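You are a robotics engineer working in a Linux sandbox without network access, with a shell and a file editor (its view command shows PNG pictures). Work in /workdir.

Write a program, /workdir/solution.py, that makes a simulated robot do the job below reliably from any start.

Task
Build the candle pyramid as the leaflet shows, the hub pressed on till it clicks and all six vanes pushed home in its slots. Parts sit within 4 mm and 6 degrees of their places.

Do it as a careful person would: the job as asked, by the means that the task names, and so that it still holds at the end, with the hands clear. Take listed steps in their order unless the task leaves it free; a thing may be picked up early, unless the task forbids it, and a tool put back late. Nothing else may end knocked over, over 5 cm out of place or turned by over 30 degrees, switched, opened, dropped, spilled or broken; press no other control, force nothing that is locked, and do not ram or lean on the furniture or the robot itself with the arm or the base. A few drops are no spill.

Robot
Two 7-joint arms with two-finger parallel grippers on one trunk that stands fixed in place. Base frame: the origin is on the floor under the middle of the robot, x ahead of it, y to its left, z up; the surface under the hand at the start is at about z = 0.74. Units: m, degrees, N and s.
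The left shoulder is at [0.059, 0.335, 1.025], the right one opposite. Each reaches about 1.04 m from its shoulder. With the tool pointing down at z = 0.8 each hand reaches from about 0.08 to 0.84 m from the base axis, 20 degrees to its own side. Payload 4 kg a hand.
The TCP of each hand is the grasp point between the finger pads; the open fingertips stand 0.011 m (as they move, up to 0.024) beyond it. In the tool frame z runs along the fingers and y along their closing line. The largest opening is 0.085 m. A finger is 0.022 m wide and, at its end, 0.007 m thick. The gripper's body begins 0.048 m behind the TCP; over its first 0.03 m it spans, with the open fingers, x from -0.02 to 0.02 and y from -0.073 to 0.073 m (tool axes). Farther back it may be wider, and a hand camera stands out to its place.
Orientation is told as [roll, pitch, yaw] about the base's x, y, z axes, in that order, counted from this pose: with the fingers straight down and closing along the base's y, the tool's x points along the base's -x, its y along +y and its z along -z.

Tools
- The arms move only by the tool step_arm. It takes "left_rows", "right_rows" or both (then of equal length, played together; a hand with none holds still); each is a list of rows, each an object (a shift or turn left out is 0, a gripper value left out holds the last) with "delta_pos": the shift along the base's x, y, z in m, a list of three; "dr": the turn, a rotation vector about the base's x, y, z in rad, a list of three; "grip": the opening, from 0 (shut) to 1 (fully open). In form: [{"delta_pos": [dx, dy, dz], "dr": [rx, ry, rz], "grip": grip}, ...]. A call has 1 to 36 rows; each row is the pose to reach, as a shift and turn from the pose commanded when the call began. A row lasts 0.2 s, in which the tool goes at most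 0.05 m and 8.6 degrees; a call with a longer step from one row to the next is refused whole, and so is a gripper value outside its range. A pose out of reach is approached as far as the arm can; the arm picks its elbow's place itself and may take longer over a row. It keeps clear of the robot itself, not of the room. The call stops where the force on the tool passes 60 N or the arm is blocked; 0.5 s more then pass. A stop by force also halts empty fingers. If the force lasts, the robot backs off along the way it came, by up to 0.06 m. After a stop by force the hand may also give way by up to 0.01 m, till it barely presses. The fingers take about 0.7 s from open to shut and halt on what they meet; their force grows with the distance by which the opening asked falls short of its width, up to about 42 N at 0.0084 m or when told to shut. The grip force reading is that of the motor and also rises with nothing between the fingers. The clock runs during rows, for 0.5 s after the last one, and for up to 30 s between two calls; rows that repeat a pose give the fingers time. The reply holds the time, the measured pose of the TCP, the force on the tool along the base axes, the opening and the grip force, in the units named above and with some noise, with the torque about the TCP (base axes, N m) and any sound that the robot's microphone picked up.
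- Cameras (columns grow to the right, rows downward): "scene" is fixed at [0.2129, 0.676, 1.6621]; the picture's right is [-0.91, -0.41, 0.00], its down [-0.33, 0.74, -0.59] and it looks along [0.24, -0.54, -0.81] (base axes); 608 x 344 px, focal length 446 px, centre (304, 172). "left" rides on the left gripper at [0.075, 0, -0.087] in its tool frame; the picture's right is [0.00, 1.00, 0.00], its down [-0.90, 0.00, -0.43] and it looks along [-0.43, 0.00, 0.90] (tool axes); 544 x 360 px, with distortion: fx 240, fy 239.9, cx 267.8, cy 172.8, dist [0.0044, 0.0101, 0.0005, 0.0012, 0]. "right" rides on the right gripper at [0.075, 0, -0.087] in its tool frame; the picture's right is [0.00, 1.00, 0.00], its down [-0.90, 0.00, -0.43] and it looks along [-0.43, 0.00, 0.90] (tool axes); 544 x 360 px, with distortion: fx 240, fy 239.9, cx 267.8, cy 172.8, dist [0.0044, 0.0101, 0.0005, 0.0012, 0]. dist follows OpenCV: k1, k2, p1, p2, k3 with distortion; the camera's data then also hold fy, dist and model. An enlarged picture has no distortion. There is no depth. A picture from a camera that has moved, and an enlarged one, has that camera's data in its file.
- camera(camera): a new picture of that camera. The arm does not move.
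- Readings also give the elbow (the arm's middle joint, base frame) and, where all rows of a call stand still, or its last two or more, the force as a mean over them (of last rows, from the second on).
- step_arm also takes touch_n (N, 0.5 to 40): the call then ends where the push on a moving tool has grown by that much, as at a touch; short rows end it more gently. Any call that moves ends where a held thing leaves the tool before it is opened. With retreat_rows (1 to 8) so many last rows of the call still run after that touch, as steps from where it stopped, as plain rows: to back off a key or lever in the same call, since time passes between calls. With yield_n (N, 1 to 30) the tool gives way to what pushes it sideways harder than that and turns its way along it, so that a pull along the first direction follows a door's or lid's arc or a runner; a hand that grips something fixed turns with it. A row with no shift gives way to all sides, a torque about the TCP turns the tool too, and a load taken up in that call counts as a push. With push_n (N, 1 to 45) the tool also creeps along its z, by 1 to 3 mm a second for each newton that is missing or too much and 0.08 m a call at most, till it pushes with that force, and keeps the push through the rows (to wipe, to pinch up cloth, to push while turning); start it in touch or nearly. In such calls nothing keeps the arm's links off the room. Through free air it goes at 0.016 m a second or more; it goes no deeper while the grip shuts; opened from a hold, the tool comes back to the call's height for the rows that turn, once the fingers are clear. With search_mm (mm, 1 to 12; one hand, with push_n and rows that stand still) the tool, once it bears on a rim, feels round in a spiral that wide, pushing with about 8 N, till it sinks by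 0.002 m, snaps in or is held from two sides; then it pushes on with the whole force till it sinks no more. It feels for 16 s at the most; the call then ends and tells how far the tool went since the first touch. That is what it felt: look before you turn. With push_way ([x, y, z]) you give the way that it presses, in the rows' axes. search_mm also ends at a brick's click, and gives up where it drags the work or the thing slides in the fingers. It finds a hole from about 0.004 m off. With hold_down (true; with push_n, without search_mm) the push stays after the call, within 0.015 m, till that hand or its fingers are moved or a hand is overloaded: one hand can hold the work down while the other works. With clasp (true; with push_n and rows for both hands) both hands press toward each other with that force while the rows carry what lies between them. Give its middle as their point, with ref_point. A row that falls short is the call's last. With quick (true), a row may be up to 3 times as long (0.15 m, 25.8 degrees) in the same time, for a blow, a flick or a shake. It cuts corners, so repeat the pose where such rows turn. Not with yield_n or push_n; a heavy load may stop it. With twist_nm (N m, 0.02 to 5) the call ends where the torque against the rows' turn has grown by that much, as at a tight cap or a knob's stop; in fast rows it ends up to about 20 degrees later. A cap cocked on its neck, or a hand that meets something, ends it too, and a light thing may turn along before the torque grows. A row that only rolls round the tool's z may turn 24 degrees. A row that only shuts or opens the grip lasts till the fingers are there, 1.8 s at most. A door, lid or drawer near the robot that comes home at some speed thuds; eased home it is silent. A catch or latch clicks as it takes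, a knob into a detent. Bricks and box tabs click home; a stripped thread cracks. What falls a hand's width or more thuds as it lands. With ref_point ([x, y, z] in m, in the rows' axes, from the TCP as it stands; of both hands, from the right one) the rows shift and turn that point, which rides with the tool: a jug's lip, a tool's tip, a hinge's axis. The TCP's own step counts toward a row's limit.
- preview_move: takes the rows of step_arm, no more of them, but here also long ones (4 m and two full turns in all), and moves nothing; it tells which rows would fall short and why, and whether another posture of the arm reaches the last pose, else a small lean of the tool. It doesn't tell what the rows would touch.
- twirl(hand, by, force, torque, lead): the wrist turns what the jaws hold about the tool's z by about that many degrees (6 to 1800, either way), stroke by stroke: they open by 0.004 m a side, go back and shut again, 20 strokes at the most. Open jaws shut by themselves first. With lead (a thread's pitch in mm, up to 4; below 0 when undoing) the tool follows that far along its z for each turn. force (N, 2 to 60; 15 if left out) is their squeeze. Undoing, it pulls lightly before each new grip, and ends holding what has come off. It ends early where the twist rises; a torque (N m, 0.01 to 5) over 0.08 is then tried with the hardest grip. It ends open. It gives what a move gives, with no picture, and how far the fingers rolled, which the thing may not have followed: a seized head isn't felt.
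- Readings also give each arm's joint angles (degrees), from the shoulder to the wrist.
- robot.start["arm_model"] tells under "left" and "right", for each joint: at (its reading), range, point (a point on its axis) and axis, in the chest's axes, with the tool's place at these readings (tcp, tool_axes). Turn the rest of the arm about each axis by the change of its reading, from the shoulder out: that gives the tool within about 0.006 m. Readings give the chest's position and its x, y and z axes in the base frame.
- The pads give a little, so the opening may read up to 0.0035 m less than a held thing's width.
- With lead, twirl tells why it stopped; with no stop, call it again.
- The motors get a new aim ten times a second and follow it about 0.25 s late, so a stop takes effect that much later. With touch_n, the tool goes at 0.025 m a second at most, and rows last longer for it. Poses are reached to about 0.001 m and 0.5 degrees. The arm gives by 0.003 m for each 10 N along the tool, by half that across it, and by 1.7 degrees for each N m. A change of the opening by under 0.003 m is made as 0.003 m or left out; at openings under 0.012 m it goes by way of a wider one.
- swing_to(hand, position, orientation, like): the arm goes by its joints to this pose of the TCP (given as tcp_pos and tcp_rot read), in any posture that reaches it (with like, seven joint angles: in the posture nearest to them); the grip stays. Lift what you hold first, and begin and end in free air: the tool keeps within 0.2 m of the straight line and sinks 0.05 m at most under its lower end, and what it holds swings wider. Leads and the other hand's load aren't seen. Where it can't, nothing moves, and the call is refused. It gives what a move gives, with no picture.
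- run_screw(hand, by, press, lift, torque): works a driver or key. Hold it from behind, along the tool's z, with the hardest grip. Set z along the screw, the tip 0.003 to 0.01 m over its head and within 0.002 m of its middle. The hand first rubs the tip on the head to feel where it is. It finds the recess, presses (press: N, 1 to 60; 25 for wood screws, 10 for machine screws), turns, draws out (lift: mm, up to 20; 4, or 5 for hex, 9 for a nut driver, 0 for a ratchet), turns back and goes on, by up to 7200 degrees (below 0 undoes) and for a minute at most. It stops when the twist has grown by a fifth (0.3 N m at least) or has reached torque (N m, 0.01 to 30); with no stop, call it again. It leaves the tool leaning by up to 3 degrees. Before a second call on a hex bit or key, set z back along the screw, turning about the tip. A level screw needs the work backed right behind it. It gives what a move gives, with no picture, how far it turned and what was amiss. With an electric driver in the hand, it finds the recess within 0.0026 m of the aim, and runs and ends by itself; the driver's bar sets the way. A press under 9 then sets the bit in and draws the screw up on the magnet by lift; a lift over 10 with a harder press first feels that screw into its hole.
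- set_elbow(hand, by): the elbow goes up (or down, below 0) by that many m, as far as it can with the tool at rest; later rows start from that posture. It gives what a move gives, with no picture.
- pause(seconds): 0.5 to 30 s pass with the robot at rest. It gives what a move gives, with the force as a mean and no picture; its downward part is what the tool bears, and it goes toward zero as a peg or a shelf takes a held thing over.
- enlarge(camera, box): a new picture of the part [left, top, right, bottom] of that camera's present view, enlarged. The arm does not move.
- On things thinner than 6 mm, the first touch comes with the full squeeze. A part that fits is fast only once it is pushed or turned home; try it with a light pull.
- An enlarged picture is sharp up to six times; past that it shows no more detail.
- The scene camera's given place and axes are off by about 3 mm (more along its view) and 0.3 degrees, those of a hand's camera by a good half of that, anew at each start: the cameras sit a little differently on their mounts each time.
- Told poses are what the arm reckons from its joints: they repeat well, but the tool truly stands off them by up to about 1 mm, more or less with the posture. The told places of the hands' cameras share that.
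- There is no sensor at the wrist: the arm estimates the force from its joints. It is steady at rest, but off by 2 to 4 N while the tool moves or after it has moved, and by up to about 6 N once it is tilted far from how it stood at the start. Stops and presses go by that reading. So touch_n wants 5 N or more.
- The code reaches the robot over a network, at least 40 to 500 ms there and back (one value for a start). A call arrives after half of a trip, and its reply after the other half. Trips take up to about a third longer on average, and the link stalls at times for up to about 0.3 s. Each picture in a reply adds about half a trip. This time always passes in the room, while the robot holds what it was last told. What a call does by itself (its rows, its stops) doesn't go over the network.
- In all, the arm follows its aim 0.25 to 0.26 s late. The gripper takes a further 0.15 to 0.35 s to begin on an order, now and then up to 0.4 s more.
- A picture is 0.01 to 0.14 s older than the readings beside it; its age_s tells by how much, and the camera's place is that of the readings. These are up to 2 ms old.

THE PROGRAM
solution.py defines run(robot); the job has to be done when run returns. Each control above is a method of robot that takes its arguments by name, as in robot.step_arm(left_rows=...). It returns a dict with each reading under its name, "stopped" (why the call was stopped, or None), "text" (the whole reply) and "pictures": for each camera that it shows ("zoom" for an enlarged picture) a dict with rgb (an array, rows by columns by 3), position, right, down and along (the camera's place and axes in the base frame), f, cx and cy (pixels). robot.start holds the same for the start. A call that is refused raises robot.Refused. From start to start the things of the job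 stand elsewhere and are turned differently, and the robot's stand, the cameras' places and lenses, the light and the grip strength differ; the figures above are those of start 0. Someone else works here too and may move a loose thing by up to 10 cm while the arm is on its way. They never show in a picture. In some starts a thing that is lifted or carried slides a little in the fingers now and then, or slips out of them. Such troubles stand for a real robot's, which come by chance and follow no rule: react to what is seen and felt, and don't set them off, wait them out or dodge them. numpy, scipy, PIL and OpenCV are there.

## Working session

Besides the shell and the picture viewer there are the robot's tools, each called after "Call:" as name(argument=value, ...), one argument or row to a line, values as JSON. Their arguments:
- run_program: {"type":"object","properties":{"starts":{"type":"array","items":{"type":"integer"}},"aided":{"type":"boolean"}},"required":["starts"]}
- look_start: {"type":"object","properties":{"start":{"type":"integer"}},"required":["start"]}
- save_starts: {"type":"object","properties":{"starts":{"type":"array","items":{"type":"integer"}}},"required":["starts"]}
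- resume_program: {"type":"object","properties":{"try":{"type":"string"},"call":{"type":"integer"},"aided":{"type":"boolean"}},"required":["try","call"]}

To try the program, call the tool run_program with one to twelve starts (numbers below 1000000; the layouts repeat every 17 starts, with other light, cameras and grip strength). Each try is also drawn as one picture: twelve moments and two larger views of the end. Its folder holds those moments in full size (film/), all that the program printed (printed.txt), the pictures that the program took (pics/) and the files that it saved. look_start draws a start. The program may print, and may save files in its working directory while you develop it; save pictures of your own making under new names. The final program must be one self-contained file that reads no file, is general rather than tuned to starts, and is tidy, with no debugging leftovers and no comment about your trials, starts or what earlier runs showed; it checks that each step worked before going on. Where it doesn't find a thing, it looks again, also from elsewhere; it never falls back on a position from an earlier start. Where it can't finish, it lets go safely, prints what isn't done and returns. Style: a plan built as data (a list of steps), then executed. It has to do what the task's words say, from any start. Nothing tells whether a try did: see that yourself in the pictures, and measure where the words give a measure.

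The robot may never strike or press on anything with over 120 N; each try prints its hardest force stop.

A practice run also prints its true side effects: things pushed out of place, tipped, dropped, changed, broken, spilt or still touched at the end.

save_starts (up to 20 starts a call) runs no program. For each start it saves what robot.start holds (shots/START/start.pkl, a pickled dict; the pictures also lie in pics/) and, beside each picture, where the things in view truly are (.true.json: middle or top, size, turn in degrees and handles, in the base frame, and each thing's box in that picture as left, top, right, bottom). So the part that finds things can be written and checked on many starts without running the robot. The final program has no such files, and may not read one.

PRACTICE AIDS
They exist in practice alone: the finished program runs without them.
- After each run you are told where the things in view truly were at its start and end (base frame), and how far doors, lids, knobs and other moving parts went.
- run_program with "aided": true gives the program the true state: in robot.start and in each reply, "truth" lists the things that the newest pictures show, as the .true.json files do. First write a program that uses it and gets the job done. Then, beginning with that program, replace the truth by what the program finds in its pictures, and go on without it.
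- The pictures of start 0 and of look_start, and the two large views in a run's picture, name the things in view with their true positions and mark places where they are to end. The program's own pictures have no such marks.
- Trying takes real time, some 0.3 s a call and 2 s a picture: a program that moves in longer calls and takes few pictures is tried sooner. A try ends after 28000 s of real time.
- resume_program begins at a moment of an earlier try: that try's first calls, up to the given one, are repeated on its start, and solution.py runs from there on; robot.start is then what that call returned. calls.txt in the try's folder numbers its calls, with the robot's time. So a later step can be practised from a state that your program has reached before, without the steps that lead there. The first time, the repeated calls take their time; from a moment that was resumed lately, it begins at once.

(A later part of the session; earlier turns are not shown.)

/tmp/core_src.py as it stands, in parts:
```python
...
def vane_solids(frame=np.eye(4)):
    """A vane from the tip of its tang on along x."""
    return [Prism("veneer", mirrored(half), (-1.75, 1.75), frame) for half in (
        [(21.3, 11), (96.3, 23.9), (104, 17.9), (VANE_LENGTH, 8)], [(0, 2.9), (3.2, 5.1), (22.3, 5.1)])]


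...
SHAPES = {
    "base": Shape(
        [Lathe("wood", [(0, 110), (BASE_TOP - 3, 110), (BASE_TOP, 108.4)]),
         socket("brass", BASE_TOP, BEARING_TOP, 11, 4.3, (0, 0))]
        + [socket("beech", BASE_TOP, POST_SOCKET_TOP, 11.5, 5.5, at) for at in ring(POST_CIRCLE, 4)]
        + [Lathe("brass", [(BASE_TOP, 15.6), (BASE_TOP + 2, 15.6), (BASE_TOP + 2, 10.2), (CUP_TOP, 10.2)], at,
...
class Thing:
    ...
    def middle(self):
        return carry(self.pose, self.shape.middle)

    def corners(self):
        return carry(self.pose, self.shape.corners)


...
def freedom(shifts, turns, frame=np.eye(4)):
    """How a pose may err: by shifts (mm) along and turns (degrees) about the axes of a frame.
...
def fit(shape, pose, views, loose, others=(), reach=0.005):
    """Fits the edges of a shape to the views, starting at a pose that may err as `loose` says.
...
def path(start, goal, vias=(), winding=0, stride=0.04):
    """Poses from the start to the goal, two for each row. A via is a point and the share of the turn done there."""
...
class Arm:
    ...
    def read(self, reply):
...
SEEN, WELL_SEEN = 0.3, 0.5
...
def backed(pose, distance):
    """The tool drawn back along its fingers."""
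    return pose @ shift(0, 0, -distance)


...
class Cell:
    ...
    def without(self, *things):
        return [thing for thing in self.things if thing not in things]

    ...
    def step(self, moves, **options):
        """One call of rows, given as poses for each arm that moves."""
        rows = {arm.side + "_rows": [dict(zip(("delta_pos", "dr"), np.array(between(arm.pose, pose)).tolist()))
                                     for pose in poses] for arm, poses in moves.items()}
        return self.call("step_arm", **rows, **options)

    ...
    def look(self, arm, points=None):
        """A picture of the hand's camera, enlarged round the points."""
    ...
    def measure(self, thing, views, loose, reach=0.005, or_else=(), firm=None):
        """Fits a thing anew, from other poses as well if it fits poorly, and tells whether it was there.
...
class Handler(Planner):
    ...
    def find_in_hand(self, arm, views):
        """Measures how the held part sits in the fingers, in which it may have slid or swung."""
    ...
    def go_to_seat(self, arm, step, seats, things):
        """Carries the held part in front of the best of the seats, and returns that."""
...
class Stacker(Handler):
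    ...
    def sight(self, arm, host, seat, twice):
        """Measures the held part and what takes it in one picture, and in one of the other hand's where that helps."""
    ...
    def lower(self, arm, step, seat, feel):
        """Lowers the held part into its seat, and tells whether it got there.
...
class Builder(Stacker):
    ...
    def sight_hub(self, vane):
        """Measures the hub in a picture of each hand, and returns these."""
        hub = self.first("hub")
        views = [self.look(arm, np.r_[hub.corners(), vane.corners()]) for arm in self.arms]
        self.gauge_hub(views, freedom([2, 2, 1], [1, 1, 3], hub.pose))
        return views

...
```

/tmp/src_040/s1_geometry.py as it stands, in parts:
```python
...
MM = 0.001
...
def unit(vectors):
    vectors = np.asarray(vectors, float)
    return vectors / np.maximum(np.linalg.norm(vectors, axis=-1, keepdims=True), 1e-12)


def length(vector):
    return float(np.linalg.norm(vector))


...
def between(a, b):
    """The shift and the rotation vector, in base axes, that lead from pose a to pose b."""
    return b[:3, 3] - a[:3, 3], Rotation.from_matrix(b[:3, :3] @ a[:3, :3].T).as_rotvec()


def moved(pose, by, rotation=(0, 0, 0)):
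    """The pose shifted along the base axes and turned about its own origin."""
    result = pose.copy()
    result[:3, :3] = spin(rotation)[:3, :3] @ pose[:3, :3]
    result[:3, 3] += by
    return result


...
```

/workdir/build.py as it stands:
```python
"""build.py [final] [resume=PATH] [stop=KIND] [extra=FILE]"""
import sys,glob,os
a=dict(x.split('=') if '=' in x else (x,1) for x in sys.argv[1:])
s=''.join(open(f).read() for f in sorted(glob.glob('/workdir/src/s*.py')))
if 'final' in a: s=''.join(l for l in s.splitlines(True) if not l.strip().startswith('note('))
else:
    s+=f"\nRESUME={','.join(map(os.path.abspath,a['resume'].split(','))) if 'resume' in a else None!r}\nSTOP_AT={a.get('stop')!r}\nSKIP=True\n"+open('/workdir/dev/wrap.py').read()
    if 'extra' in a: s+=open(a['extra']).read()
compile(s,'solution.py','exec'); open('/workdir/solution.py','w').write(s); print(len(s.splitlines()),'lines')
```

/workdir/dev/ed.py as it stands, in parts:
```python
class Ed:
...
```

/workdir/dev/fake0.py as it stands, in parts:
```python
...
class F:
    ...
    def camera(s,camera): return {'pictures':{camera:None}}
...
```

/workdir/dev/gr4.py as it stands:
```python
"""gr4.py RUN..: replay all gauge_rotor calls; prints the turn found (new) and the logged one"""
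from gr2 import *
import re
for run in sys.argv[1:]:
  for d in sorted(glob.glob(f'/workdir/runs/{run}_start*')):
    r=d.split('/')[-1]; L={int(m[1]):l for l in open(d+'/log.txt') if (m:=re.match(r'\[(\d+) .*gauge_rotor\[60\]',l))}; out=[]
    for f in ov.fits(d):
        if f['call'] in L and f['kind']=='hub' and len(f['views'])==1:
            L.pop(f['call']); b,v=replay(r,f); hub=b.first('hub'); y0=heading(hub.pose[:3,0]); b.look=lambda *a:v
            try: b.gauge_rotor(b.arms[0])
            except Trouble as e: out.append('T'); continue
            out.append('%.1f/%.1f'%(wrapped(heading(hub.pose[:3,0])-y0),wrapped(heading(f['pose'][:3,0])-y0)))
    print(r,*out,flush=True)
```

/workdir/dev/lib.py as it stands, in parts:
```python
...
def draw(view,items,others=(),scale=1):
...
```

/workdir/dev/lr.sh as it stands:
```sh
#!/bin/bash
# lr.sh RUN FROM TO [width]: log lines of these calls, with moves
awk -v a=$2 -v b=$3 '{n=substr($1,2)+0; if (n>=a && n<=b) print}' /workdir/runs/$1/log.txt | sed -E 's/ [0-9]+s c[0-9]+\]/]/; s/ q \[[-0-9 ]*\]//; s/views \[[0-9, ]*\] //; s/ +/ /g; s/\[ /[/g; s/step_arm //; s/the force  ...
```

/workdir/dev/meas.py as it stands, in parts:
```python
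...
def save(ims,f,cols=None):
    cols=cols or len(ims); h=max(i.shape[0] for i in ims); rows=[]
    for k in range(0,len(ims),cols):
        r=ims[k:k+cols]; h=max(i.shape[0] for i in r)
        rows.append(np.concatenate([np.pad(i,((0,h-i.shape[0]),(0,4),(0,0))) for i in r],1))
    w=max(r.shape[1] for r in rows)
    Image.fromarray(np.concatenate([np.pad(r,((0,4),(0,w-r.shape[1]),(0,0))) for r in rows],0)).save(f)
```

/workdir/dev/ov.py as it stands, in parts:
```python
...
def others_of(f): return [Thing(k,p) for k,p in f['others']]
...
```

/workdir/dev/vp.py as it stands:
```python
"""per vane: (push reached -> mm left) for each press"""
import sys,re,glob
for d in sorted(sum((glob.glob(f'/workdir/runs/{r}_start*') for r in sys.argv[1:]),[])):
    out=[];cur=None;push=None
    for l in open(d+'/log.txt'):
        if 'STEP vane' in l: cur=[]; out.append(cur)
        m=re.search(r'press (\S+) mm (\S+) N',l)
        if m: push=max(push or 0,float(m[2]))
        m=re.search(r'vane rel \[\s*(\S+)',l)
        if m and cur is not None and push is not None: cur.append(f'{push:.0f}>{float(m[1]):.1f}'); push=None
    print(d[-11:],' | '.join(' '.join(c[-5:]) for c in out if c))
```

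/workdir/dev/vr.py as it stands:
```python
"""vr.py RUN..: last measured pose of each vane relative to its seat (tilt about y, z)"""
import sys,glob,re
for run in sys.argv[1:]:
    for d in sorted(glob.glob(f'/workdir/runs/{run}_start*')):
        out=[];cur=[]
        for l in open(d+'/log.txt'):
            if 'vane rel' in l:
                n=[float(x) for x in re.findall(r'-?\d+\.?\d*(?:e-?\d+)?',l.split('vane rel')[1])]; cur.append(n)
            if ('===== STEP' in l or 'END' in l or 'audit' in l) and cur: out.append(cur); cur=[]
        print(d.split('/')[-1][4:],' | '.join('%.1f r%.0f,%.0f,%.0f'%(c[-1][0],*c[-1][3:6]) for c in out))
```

```bash
cd /workdir && cat > /tmp/e3.py <<'EOF'
import sys; sys.path.insert(0,'/workdir/dev')
from ed import Ed
with Ed('s8') as r:
    r('''        slips = [moved(part.pose, pads[:3, 1] * aside * MM) for aside in (-1.5, 1.5, -3, 3)]
''','''        sight = unit(part.middle() - views[0].camera[:3, 3])
        slips = [moved(part.pose, pads[:3, 1] * aside * MM) for aside in (-1.5, 1.5, -3, 3)]
        slips += [moved(part.pose, sight * far * MM) for far in (-4, 4, -8, 8) if len(views) > 1]
''')
    r('''        for _ in range(4):
            seat, grip = self.go_to_seat(arm, step, seats, things), arm.grip
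            sight(seat)
            by, rotation = between(grip, arm.grip)
            if length(by) < 0.006 and''','''        for again in range(4):
            seat, grip = self.go_to_seat(arm, step, seats, things), arm.grip
            sight(seat, again)
            by, rotation = between(grip, arm.grip)
            if length(by) < 0.0045 and''')
    r('''lambda seat: self.sight(arm, host, seat, attempt % 2))
            if self.lower(arm, step, seat, feel=attempt > 0):
                views = [self.look(arm, part.corners())]
                if not step.pushes:
                    self.measure(part, views, freedom([1.5] * 3, [1.5, 6, 1.5], backed(arm.pose, -0.012)), 0.007)
                if step.pushes or length((part.pose - host.pose @ seat)[:3, 3]) < 0.0035:
                    break
''','''lambda seat, again: self.sight(arm, host, seat, again or attempt % 2))
            if self.lower(arm, step, seat, feel=attempt > 0) and (step.pushes or self.has_entered(arm, host.pose @ seat)):
                break
''')
    r('''        views.append(self.look(arm, part.corners()))
        part.pose = host.pose @ seat
        loose = freedom([0.7, 0.7, 2], [1.5, 1.5, 2], part.pose)
        part.sure = self.measure(part, views[1:], loose) or''','''        views = [self.look(arm, part.corners())]
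        part.pose = host.pose @ seat
        loose = freedom([0.7, 0.7, 2], [1.5, 1.5, 2], part.pose)
        part.sure = self.measure(part, views, loose) or''')
    r('''    def build_in(self, arm, step):''','''    def has_entered(self, arm, seat):
        """Whether the held part is clearly seen in its seat, so that it will stand when it is let go."""
        part, loose = arm.held, freedom([1.5] * 3, [1.5, 6, 1.5], backed(arm.pose, -0.012))
        match = fit(part.shape, part.pose, [self.look(arm, part.corners())], loose, self.without(part), 0.007)
        return match.quality > (SEEN + WELL_SEEN) / 2 and length((match.pose - seat)[:3, 3]) < 0.0035

    def build_in(self, arm, step):''')
    r('''lambda seat: self.find_in_hand(arm, self.sight_hub(vane)))''','''lambda *_: self.find_in_hand(arm, self.sight_hub(vane)))''')
with Ed('s2') as r:
    r('''def vane_solids(frame=np.eye(4)):''','''def vane_solids():''')
    r('''(-1.75, 1.75), frame) for half''','''(-1.75, 1.75)) for half''')
EOF
python3 /tmp/e3.py; grep -n "class Prism" -A8 src/s1_geometry.py; cat dev/fh.py
```

```text
193:class Prism:
194-    """A convex polygon, listed anticlockwise, drawn out between two heights in a frame of its own."""
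195-
196-    def __init__(self, colour, polygon, heights, frame=np.eye(4)):
197-        self.colour = colour
198-        polygon, (low, high) = np.array(polygon, float) * MM, np.array(heights, float) * MM
199-        n = len(polygon)
200-        self.corners = carry(frame, np.r_[np.c_[polygon, np.full(n, low)], np.c_[polygon, np.full(n, high)]])
201-        side = np.roll(polygon, -1, axis=0) - polygon
"""re-run find_in_hand on logged fits of low quality"""
import sys; sys.path.insert(0,'/workdir/dev')
from ov import *
import st
for run in sorted(sum((glob.glob(f'/workdir/runs/{r}_start*') for r in sys.argv[1:]),[])):
    for f in fits(run):
        if f['tag'].startswith('find_in_hand') and f['q']<0.5:
            V=views_of(run,f); [setattr(h,"opening",0) for v in V for h in v.hands]; b=st.Builder.__new__(st.Builder)
            part=st.Thing(f['kind'],f['start']); b.things=[part]+[st.Thing(k,p) for k,p in f['others']]
            class A: pass
            a=A(); a.held=part; H=V[-1].hands; a.pose=min((h.pose for h in H),key=lambda p:length(p[:3,3]-f['start'][:3,3])); b.arms=[a]; a.pose=min(f['views'][-1]['hands'],key=lambda h:h[1])[0] if f['kind']=='vane' else a.pose
            st._S['fits'].clear(); os.chdir('/tmp')
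            try: b.find_in_hand(a,V)
            except st.Trouble: pass
            q=st._S['fits'][-1]['q']; by,ro=between(f['pose'],part.pose)
            if abs(q-f['q'])>0.03 or q<0.38: print(run[-11:],f['call'],f['kind'],'q %.2f -> %.2f'%(f['q'],q),'diff %.1f mm %.0f deg'%(length(by)*1000,angle(f['pose'][:3,2],part.pose[:3,2])),'from start %.0f'%angle(f['start'][:3,2],part.pose[:3,2]))
```

```bash
cd /workdir/dev && python3 - <<'EOF'
s=open('fh.py').read()
s=s.replace("a.pose=min(f['views'][-1]['hands'],key=lambda h:h[1])[0] if f['kind']=='vane' else a.pose","a.pose=min(f['views'][-1]['hands'],key=lambda h:length(h[0][:3,3]-f['start'][:3,3])+50*h[1])[0] if f['kind']=='vane' else a.pose; a.opening=.003")
open('fh.py','w').write(s)
EOF
python3 fh.py 040 2>&1 | tail -32
```

```text
040_start69 100 tree q 0.42 -> 0.50 diff 8.0 mm 2 deg from start 1
040_start69 981 vane q 0.28 -> 0.64 diff 5.6 mm 71 deg from start 74
040_start69 985 vane q 0.28 -> 0.76 diff 25.0 mm 71 deg from start 72
040_start69 987 vane q 0.29 -> 0.66 diff 24.6 mm 71 deg from start 72
040_start69 989 vane q 0.29 -> 0.65 diff 24.6 mm 71 deg from start 72
040_start69 991 vane q 0.30 -> 0.67 diff 24.7 mm 71 deg from start 72
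040_start69 993 vane q 0.30 -> 0.67 diff 24.5 mm 71 deg from start 72
040_start69 995 vane q 0.37 -> 0.57 diff 22.7 mm 70 deg from start 70
040_start69 1005 vane q 0.35 -> 0.86 diff 19.9 mm 68 deg from start 71
040_start69 1007 vane q 0.38 -> 0.88 diff 53.2 mm 71 deg from start 71
040_start69 1017 vane q 0.41 -> 0.83 diff 16.9 mm 69 deg from start 70
040_start69 1019 vane q 0.32 -> 0.84 diff 56.3 mm 70 deg from start 70
040_start69 1029 vane q 0.38 -> 0.72 diff 22.3 mm 70 deg from start 71
040_start69 1031 vane q 0.35 -> 0.51 diff 19.2 mm 69 deg from start 69
040_start69 1041 vane q 0.37 -> 0.52 diff 20.8 mm 69 deg from start 68
040_start69 1043 vane q 0.31 -> 0.50 diff 23.0 mm 70 deg from start 70
040_start69 1053 vane q 0.32 -> 0.87 diff 10.0 mm 68 deg from start 69
```

```bash
cd /workdir/dev && cat >> fh.py <<'EOF'
            if str(f['call']) in os.environ.get('SHOW','').split():
                IM=globals().setdefault('IM',[]); IM+=[draw(v,[(SHAPES[f['kind']],part.pose)],others_of(f)) for v in V]; save(IM,'/workdir/pics/m.png',3)
EOF
SHOW="100 981 985 995 1007" python3 fh.py 040 >/dev/null 2>&1; cd .. && ls runs/040_start71/state_* | tr '\n' ' ' | sed 's/runs\/040_start71\///g'; ls runs/040_start69/state_9* | tr '\n' ' '
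```

```text
state_1021.pkl state_126.pkl state_148.pkl state_169.pkl state_190.pkl state_210.pkl state_231.pkl state_253.pkl state_274.pkl state_295.pkl state_315.pkl state_347.pkl state_418.pkl state_42.pkl state_502.pkl state_536.pkl state_542.pkl state_548.pkl state_552.pkl state_566.pkl state_569.pkl state_615.pkl state_619.pkl state_679.pkl state_72.pkl state_804.pkl state_887.pkl state_99.pkl runs/040_start69/state_915.pkl runs/040_start69/state_940.pkl runs/040_start69/state_946.pkl runs/040_start69/state_981.pkl runs/040_start69/state_984.pkl runs/040_start69/state_985.pkl runs/040_start69/state_986.pkl runs/040_start69/state_987.pkl runs/040_start69/state_988.pkl runs/040_start69/state_989.pkl runs/040_start69/state_990.pkl runs/040_start69/state_991.pkl runs/040_start69/state_992.pkl runs/040_start69/state_999.pkl 
```

View /workdir/pics/m.png

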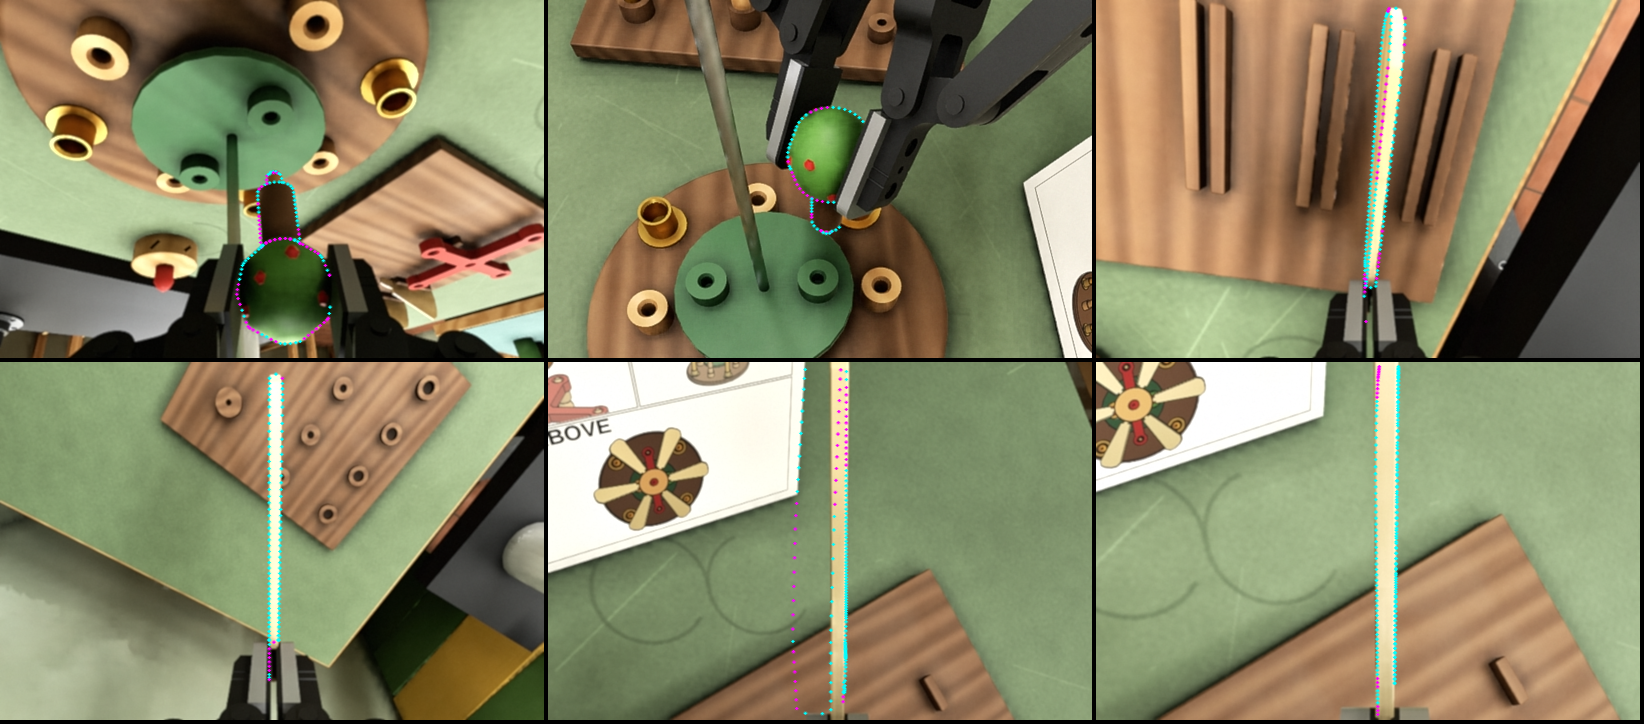

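```bash
cd /workdir && (cd dev && timeout 500 python3 fake.py 3 2>&1 | tail -3 | cut -c1-200); python3 build.py resume=runs/040_start69/state_946.pkl,runs/040_start71/state_619.pkl stop=next
```

```text
3 ok sim 1834s cpu 61s grasps 20
    1x skep: the skep has to be grasped anew: hand_over < carry_out < work < trial < wor
2594 lines
```

Call:
resume_program(
  try="040_start69",
  call=946,
)

```text
start 69: the program ran to its end; ended at 2077 s after 171 calls; force stops 1, the hardest at 64 N; side effects: none; picture: runs/041_start69/film.png
truly, at the start (base frame, m): pyramid base middle [0.468, 0.0, 0.758], turned 96.0 degrees; pyramid turntable middle [0.466, 0.531, 0.844], turned 72.0 degrees; skep figure middle [0.561, 0.483, 0.762], turned -38.0 degrees; apple tree figure middle [0.636, 0.289, 0.773], turned -114.0 degrees; turned post middle [0.463, 0.435, 0.844], turned -96.0 degrees; beeswax candle middle [0.378, 0.444, 0.79], turned -96.0 degrees; turned post middle [0.456, 0.371, 0.844], turned -96.0 degrees; beeswax candle middle [0.371, 0.38, 0.79], turned -96.0 degrees; turned post middle [0.449, 0.308, 0.844], turned -96.0 degrees; beeswax candle middle [0.365, 0.317, 0.79], turned -96.0 degrees; turned post middle [0.442, 0.244, 0.844], turned -96.0 degrees; beeswax candle middle [0.358, 0.253, 0.79], turned -96.0 degrees; pyramid cross middle [0.472, -0.325, 0.77], turned -81.0 degrees; pyramid vane middle [0.359, -0.24, 0.771], turned -81.0 degrees; pyramid vane middle [0.379, -0.363, 0.771], turned -81.0 degrees; pyramid vane middle [0.313, -0.247, 0.771], turned -81.0 degrees
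truly, at the end (base frame, m): pyramid base middle [0.469, 0.002, 0.758], turned 96.0 degrees; pyramid turntable middle [0.469, 0.002, 0.862], turned 3.0 degrees; skep figure middle [0.439, 0.0, 0.805], turned 56.0 degrees; apple tree figure middle [0.499, 0.003, 0.815], turned 40.0 degrees; turned post middle [0.537, 0.009, 0.845], turned -109.0 degrees; beeswax candle middle [0.525, 0.071, 0.793], turned -39.0 degrees; turned post middle [0.477, -0.066, 0.845], turned -111.0 degrees; beeswax candle middle [0.414, -0.067, 0.793], turned 114.0 degrees; turned post middle [0.402, -0.006, 0.845], turned -51.0 degrees; beeswax candle middle [0.4, 0.057, 0.793], turned 54.0 degrees; turned post middle [0.462, 0.069, 0.845], turned -69.0 degrees; beeswax candle middle [0.539, -0.054, 0.793], turned -84.0 degrees; pyramid cross middle [0.47, 0.001, 0.925], turned -84.0 degrees; pyramid vane middle [0.403, -0.007, 0.961], turned -173.0 degrees; pyramid vane middle [0.443, -0.06, 0.961], turned -113.0 degrees; pyramid vane middle [0.536, 0.01, 0.961], turned 7.0 degrees
```

Call:
resume_program(
  try="040_start71",
  call=619,
)

```text
start 71: the program ran to its end; ended at 1158 s after 91 calls; force stops 0; side effects: none; picture: runs/042_start71/film.png
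truly, at the start (base frame, m): pyramid base middle [0.495, 0.006, 0.758], turned -77.0 degrees; pyramid turntable middle [0.473, 0.504, 0.844], turned -161.0 degrees; skep figure middle [0.261, 0.115, 0.762], turned -126.0 degrees; apple tree figure middle [0.555, 0.347, 0.767], turned -42.0 degrees; turned post middle [0.419, 0.419, 0.844], turned -94.0 degrees; beeswax candle middle [0.334, 0.425, 0.79], turned -94.0 degrees; turned post middle [0.414, 0.355, 0.844], turned -94.0 degrees; beeswax candle middle [0.329, 0.361, 0.79], turned -94.0 degrees; turned post middle [0.409, 0.291, 0.844], turned -94.0 degrees; beeswax candle middle [0.325, 0.297, 0.79], turned -94.0 degrees; turned post middle [0.405, 0.227, 0.844], turned -94.0 degrees; beeswax candle middle [0.32, 0.233, 0.79], turned -94.0 degrees; pyramid cross middle [0.465, -0.389, 0.77], turned -113.0 degrees; pyramid vane middle [0.415, -0.257, 0.771], turned -113.0 degrees; pyramid vane middle [0.366, -0.373, 0.771], turned -113.0 degrees; pyramid vane middle [0.371, -0.239, 0.771], turned -113.0 degrees
truly, at the end (base frame, m): pyramid base middle [0.496, 0.005, 0.758], turned -77.0 degrees; pyramid turntable middle [0.496, 0.005, 0.862], turned -92.0 degrees; skep figure middle [0.495, -0.025, 0.805], turned 149.0 degrees; apple tree figure middle [0.497, 0.035, 0.815], turned 27.0 degrees; turned post middle [0.562, 0.021, 0.845], turned -46.0 degrees; beeswax candle middle [0.543, 0.081, 0.793], turned -32.0 degrees; turned post middle [0.48, 0.071, 0.845], turned -76.0 degrees; beeswax candle middle [0.449, -0.071, 0.793], turned 133.0 degrees; turned post middle [0.43, -0.01, 0.845], turned -46.0 degrees; beeswax candle middle [0.42, 0.052, 0.793], turned 73.0 degrees; turned post middle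 [0.512, -0.061, 0.845], turned -136.0 degrees; beeswax candle middle [0.572, -0.041, 0.793], turned -77.0 degrees; pyramid cross middle [0.496, 0.006, 0.926], turned -77.0 degrees; pyramid vane middle [0.493, -0.062, 0.961], turned -92.0 degrees; pyramid vane middle [0.437, -0.025, 0.961], turned -153.0 degrees; pyramid vane middle [0.499, 0.072, 0.961], turned 88.0 degrees
```

```bash
cd /workdir && python3 dev/sm.py 041 042 2>&1 | cut -c1-220; python3 dev/vp.py 041; python3 dev/vp.py 042; dev/lr.sh 041_start69 966 1200 150 | grep -v "^\[[0-9]*\] \. \|press\|eased\|fit \|audit" | head -40; grep -h "limit at" runs/041_start69/log.txt | cut -c1-230
```

```text
041_start69 [1117 2077s c38] vanes -0.5/33 | 
   [981 1803s] vane: the fingers missed the vane | in grasp < _logged_grasp < pick_up < <genexpr> < fetch < carry_
042_start71 [710 1158s c12] vanes 0.2/39 | 
041_start69 6>10.0 28>0.0 33>-0.5
042_start71 12>14.6 10>8.2 19>5.1 34>0.6 40>0.2
[966] score vane 5.99
[966] search vane 16 [275.13 -188.23 759.1 ] tilt 3.2@131 yaw -73.1
[970] score vane 0.82
[970] search vane 10 [279.37 -189.41 767.88] tilt 72.9@10 yaw -78.9
[970] identify vane q 0.66 n 318 moved [1.66 2.71 -3.03] [18.77 -88.73 6.24] -> [274.55 -188.45 759.56] tilt 17.9@-172 yaw -71.7
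[971] GRASP left vane [274.55 -188.45 759.56] tilt 17.9@-172 yaw -71.7 lean 3 vs axis 18 cost 1.0 room 18
[981] TROUBLE the fingers missed the vane | in grasp < _logged_grasp < pick_up < <genexpr> < fetch < carry_
[981] RECOVER vane
[984] ===== STEP vane
[988] score vane 0.51
[988] search vane 6 [344.71 -278.58 818.69] tilt 59.0@-147 yaw 153.9
[988] identify vane q 0.71 n 371 moved [-17.94 19.49 -21.27] [-82.95 -14.15 96.28] -> [270.72 -191.6 759.06] tilt 16.1@-171 yaw -68.4
[989] GRASP left vane [270.72 -191.6 759.06] tilt 16.1@-171 yaw -68.4 lean 4 vs axis 16 cost 1.0 room 18
[999] find_in_hand[1] vane q 0.80 n 104 moved [-3.01 -1.2 -2.53] [2.42 0.52 -3.84] -> [270.67 -193.31 791.55] tilt 87.9@-163 yaw -72.6
[1005] find_in_hand[86] vane q 0.74 n 310 moved [1.74 -1.46 -0.31] [-7.08 2.88 0.97] -> [593.45 218.57 1035.74] tilt 88.1@178 yaw -86.4
[1005] GRASP right vane [593.43 218.86 1035.46] tilt 88.1@178 yaw -86.3 lean 69 vs axis 90 cost 0.6 room 18
[1021] gauge_rotor[60] vane q 0.88 n 94 moved [-114.06 14.37 0.62] [0.52 0.05 119.95] -> [459.13 8.97 961.97] tilt 45.3@52 yaw 142.7
[1031] find_in_hand[1] vane q 0.61 n 235 moved [1.67 0.02 2.25] [-0.12 0.55 0.39] -> [466.65 -50.87 963.22] tilt 136.0@-6 yaw -96.0
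[1037] find_in_hand[1] vane q 0.63 n 224 moved [0.19 -0.09 0.37] [-0.15 0.08 -0. ] -> [466.7 -34.28 961.53] tilt 44.5@174 yaw -96.5
[1037] TRY 0.3 [20.92 0.26 0.37]
[1044] vane rel [10.01 0.38 -0.06] [0.16 0.17 0.12] 0.64 yaw 22.8
[1059] vane rel [0.04 -0.11 -0.17] [-0.19 -0.78 0.77] 0.64 yaw 24.0
[1081] vane rel [-0.53 -0.04 -0.3 ] [0.16 -0.8 0.78] 0.65 yaw 26.5
[1089] gauge_rotor[60] vane q 0.81 n 16 moved [-114.95 6.21 -0.49] [-0.36 0.23 120.38] -> [458.31 9.13 961.28] tilt 45.1@57 yaw 147.1
[1099] gauge_rotor[60] vane q 0.84 n 40 moved [-66.05 -8.07 0.86] [0.9 0.48 59.93] -> [460.18 12.72 961.43] tilt 45.4@36 yaw 127.0
[1114] RECOVER None
[1117] END
[979 1799s c11] . step_arm left 1 0.0  [0.2786, -0.1965, 0.7832] [1.5, 3.3, 108.4] F [1.5, 0.4, 4.9] w 0.0 q [ 56  51 -19  82  18  47  -8] stopped in row 1 (left hand): the force on the tool passed its limit at 64 N (the readings
```

```bash
cd /workdir && for d in runs/034_start* runs/040_start* runs/041_start69; do echo -n "${d:9} "; grep "fit turntable" $d/log.txt | tail -1 | sed 's/.*fit turntable \(q [0-9.]*\).*moved \[[^]]*\] \[\([^]]*\)\].*/\1 \2/' ; done | awk '{printf "%s q%s %s; ", $1,$3,$NF}'; echo; grep -n "TURNS\b" src/*.py | head; grep -n "def fit_turned" -A16 src/s4_search.py; grep -n "^TURNS" -A8 src/s*.py
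```

```text
start52 q0.47 -1.08; start53 q0.47 0.55; start54 q0.54 -0.47; start55 q0.57 0.26; start56 q0.49 0.79; start57 q0.61 0.88; start58 q0.63 0.27; start59 q0.42 -0.32; start68 q0.54 -0.42; start69 q0.72 -0.05; start70 q0.62 2.3; start71 q0.58 0.12; start72 q0.50 -1.42; start73 q0.62 -0.89; start74 q0.59 -0.42; start75 q0.54 -0.3; start69 q0.54 -2.49; 
src/s2_shapes.py:99:TURNS = {kind: (Shape(SHAPES[kind].solids, SHAPES[kind].marks, plain=2), period)
src/s4_search.py:197:    if kind not in TURNS:
src/s4_search.py:199:    marks, period = TURNS[kind]
src/s8_job.py:348:            fits = [fit(TURNS["hub"][0], hub.pose @ turn("z", yaw), views, loose, self.without(hub), 0.003) for yaw in range(-30, 30, 6)]
194:def fit_turned(kind, pose, views, loose, others, reach):
195-    """A fit that also tries all turns of a part with sockets or slots, and takes the nearest of those alike."""
196-    match = fit(SHAPES[kind], pose, views, loose(pose), others, reach)
197-    if kind not in TURNS:
198-        return match
199-    marks, period = TURNS[kind]
200-    tries = [match.pose @ turn("z", yaw) for yaw in np.arange(-period / 2, period / 2, 7.5)]
201-    best = max((fit(marks, pose, views, freedom([0.3] * 3, [0.1, 0.1, 3], pose), others, 0.003) for pose in tries),
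202-               key=lambda match: match.quality * min(match.count, 60))
203-    return fit(SHAPES[kind], best.pose, views, freedom([0.5] * 3, [0.5] * 3, best.pose), others, 0.002)
204-
205-
206-def heart_of(shape):
207-    """The middle of a shape's coloured surface."""
208-    points, _, colours = shape.surface(shape.reach / 8)
209-    return points[np.isin(colours, list(COLOURS))].mean(axis=0)
210-
src/s2_shapes.py:99:TURNS = {kind: (Shape(SHAPES[kind].solids, SHAPES[kind].marks, plain=2), period)
src/s2_shapes.py-100-         for kind, period in (("turntable", 180), ("hub", 60))}
src/s2_shapes.py-101-
src/s2_shapes.py-102-
src/s2_shapes.py-103-# ---------------------------------------------------------------- the hand, in the tool's frame
src/s2_shapes.py-104-
src/s2_shapes.py-105-WIDEST = 0.085
src/s2_shapes.py-106-
src/s2_shapes.py-107-
```

```bash
cd /workdir && rm -rf /tmp/src_043 && cp -r src /tmp/src_043 && python3 build.py
```

```text
2594 lines
```

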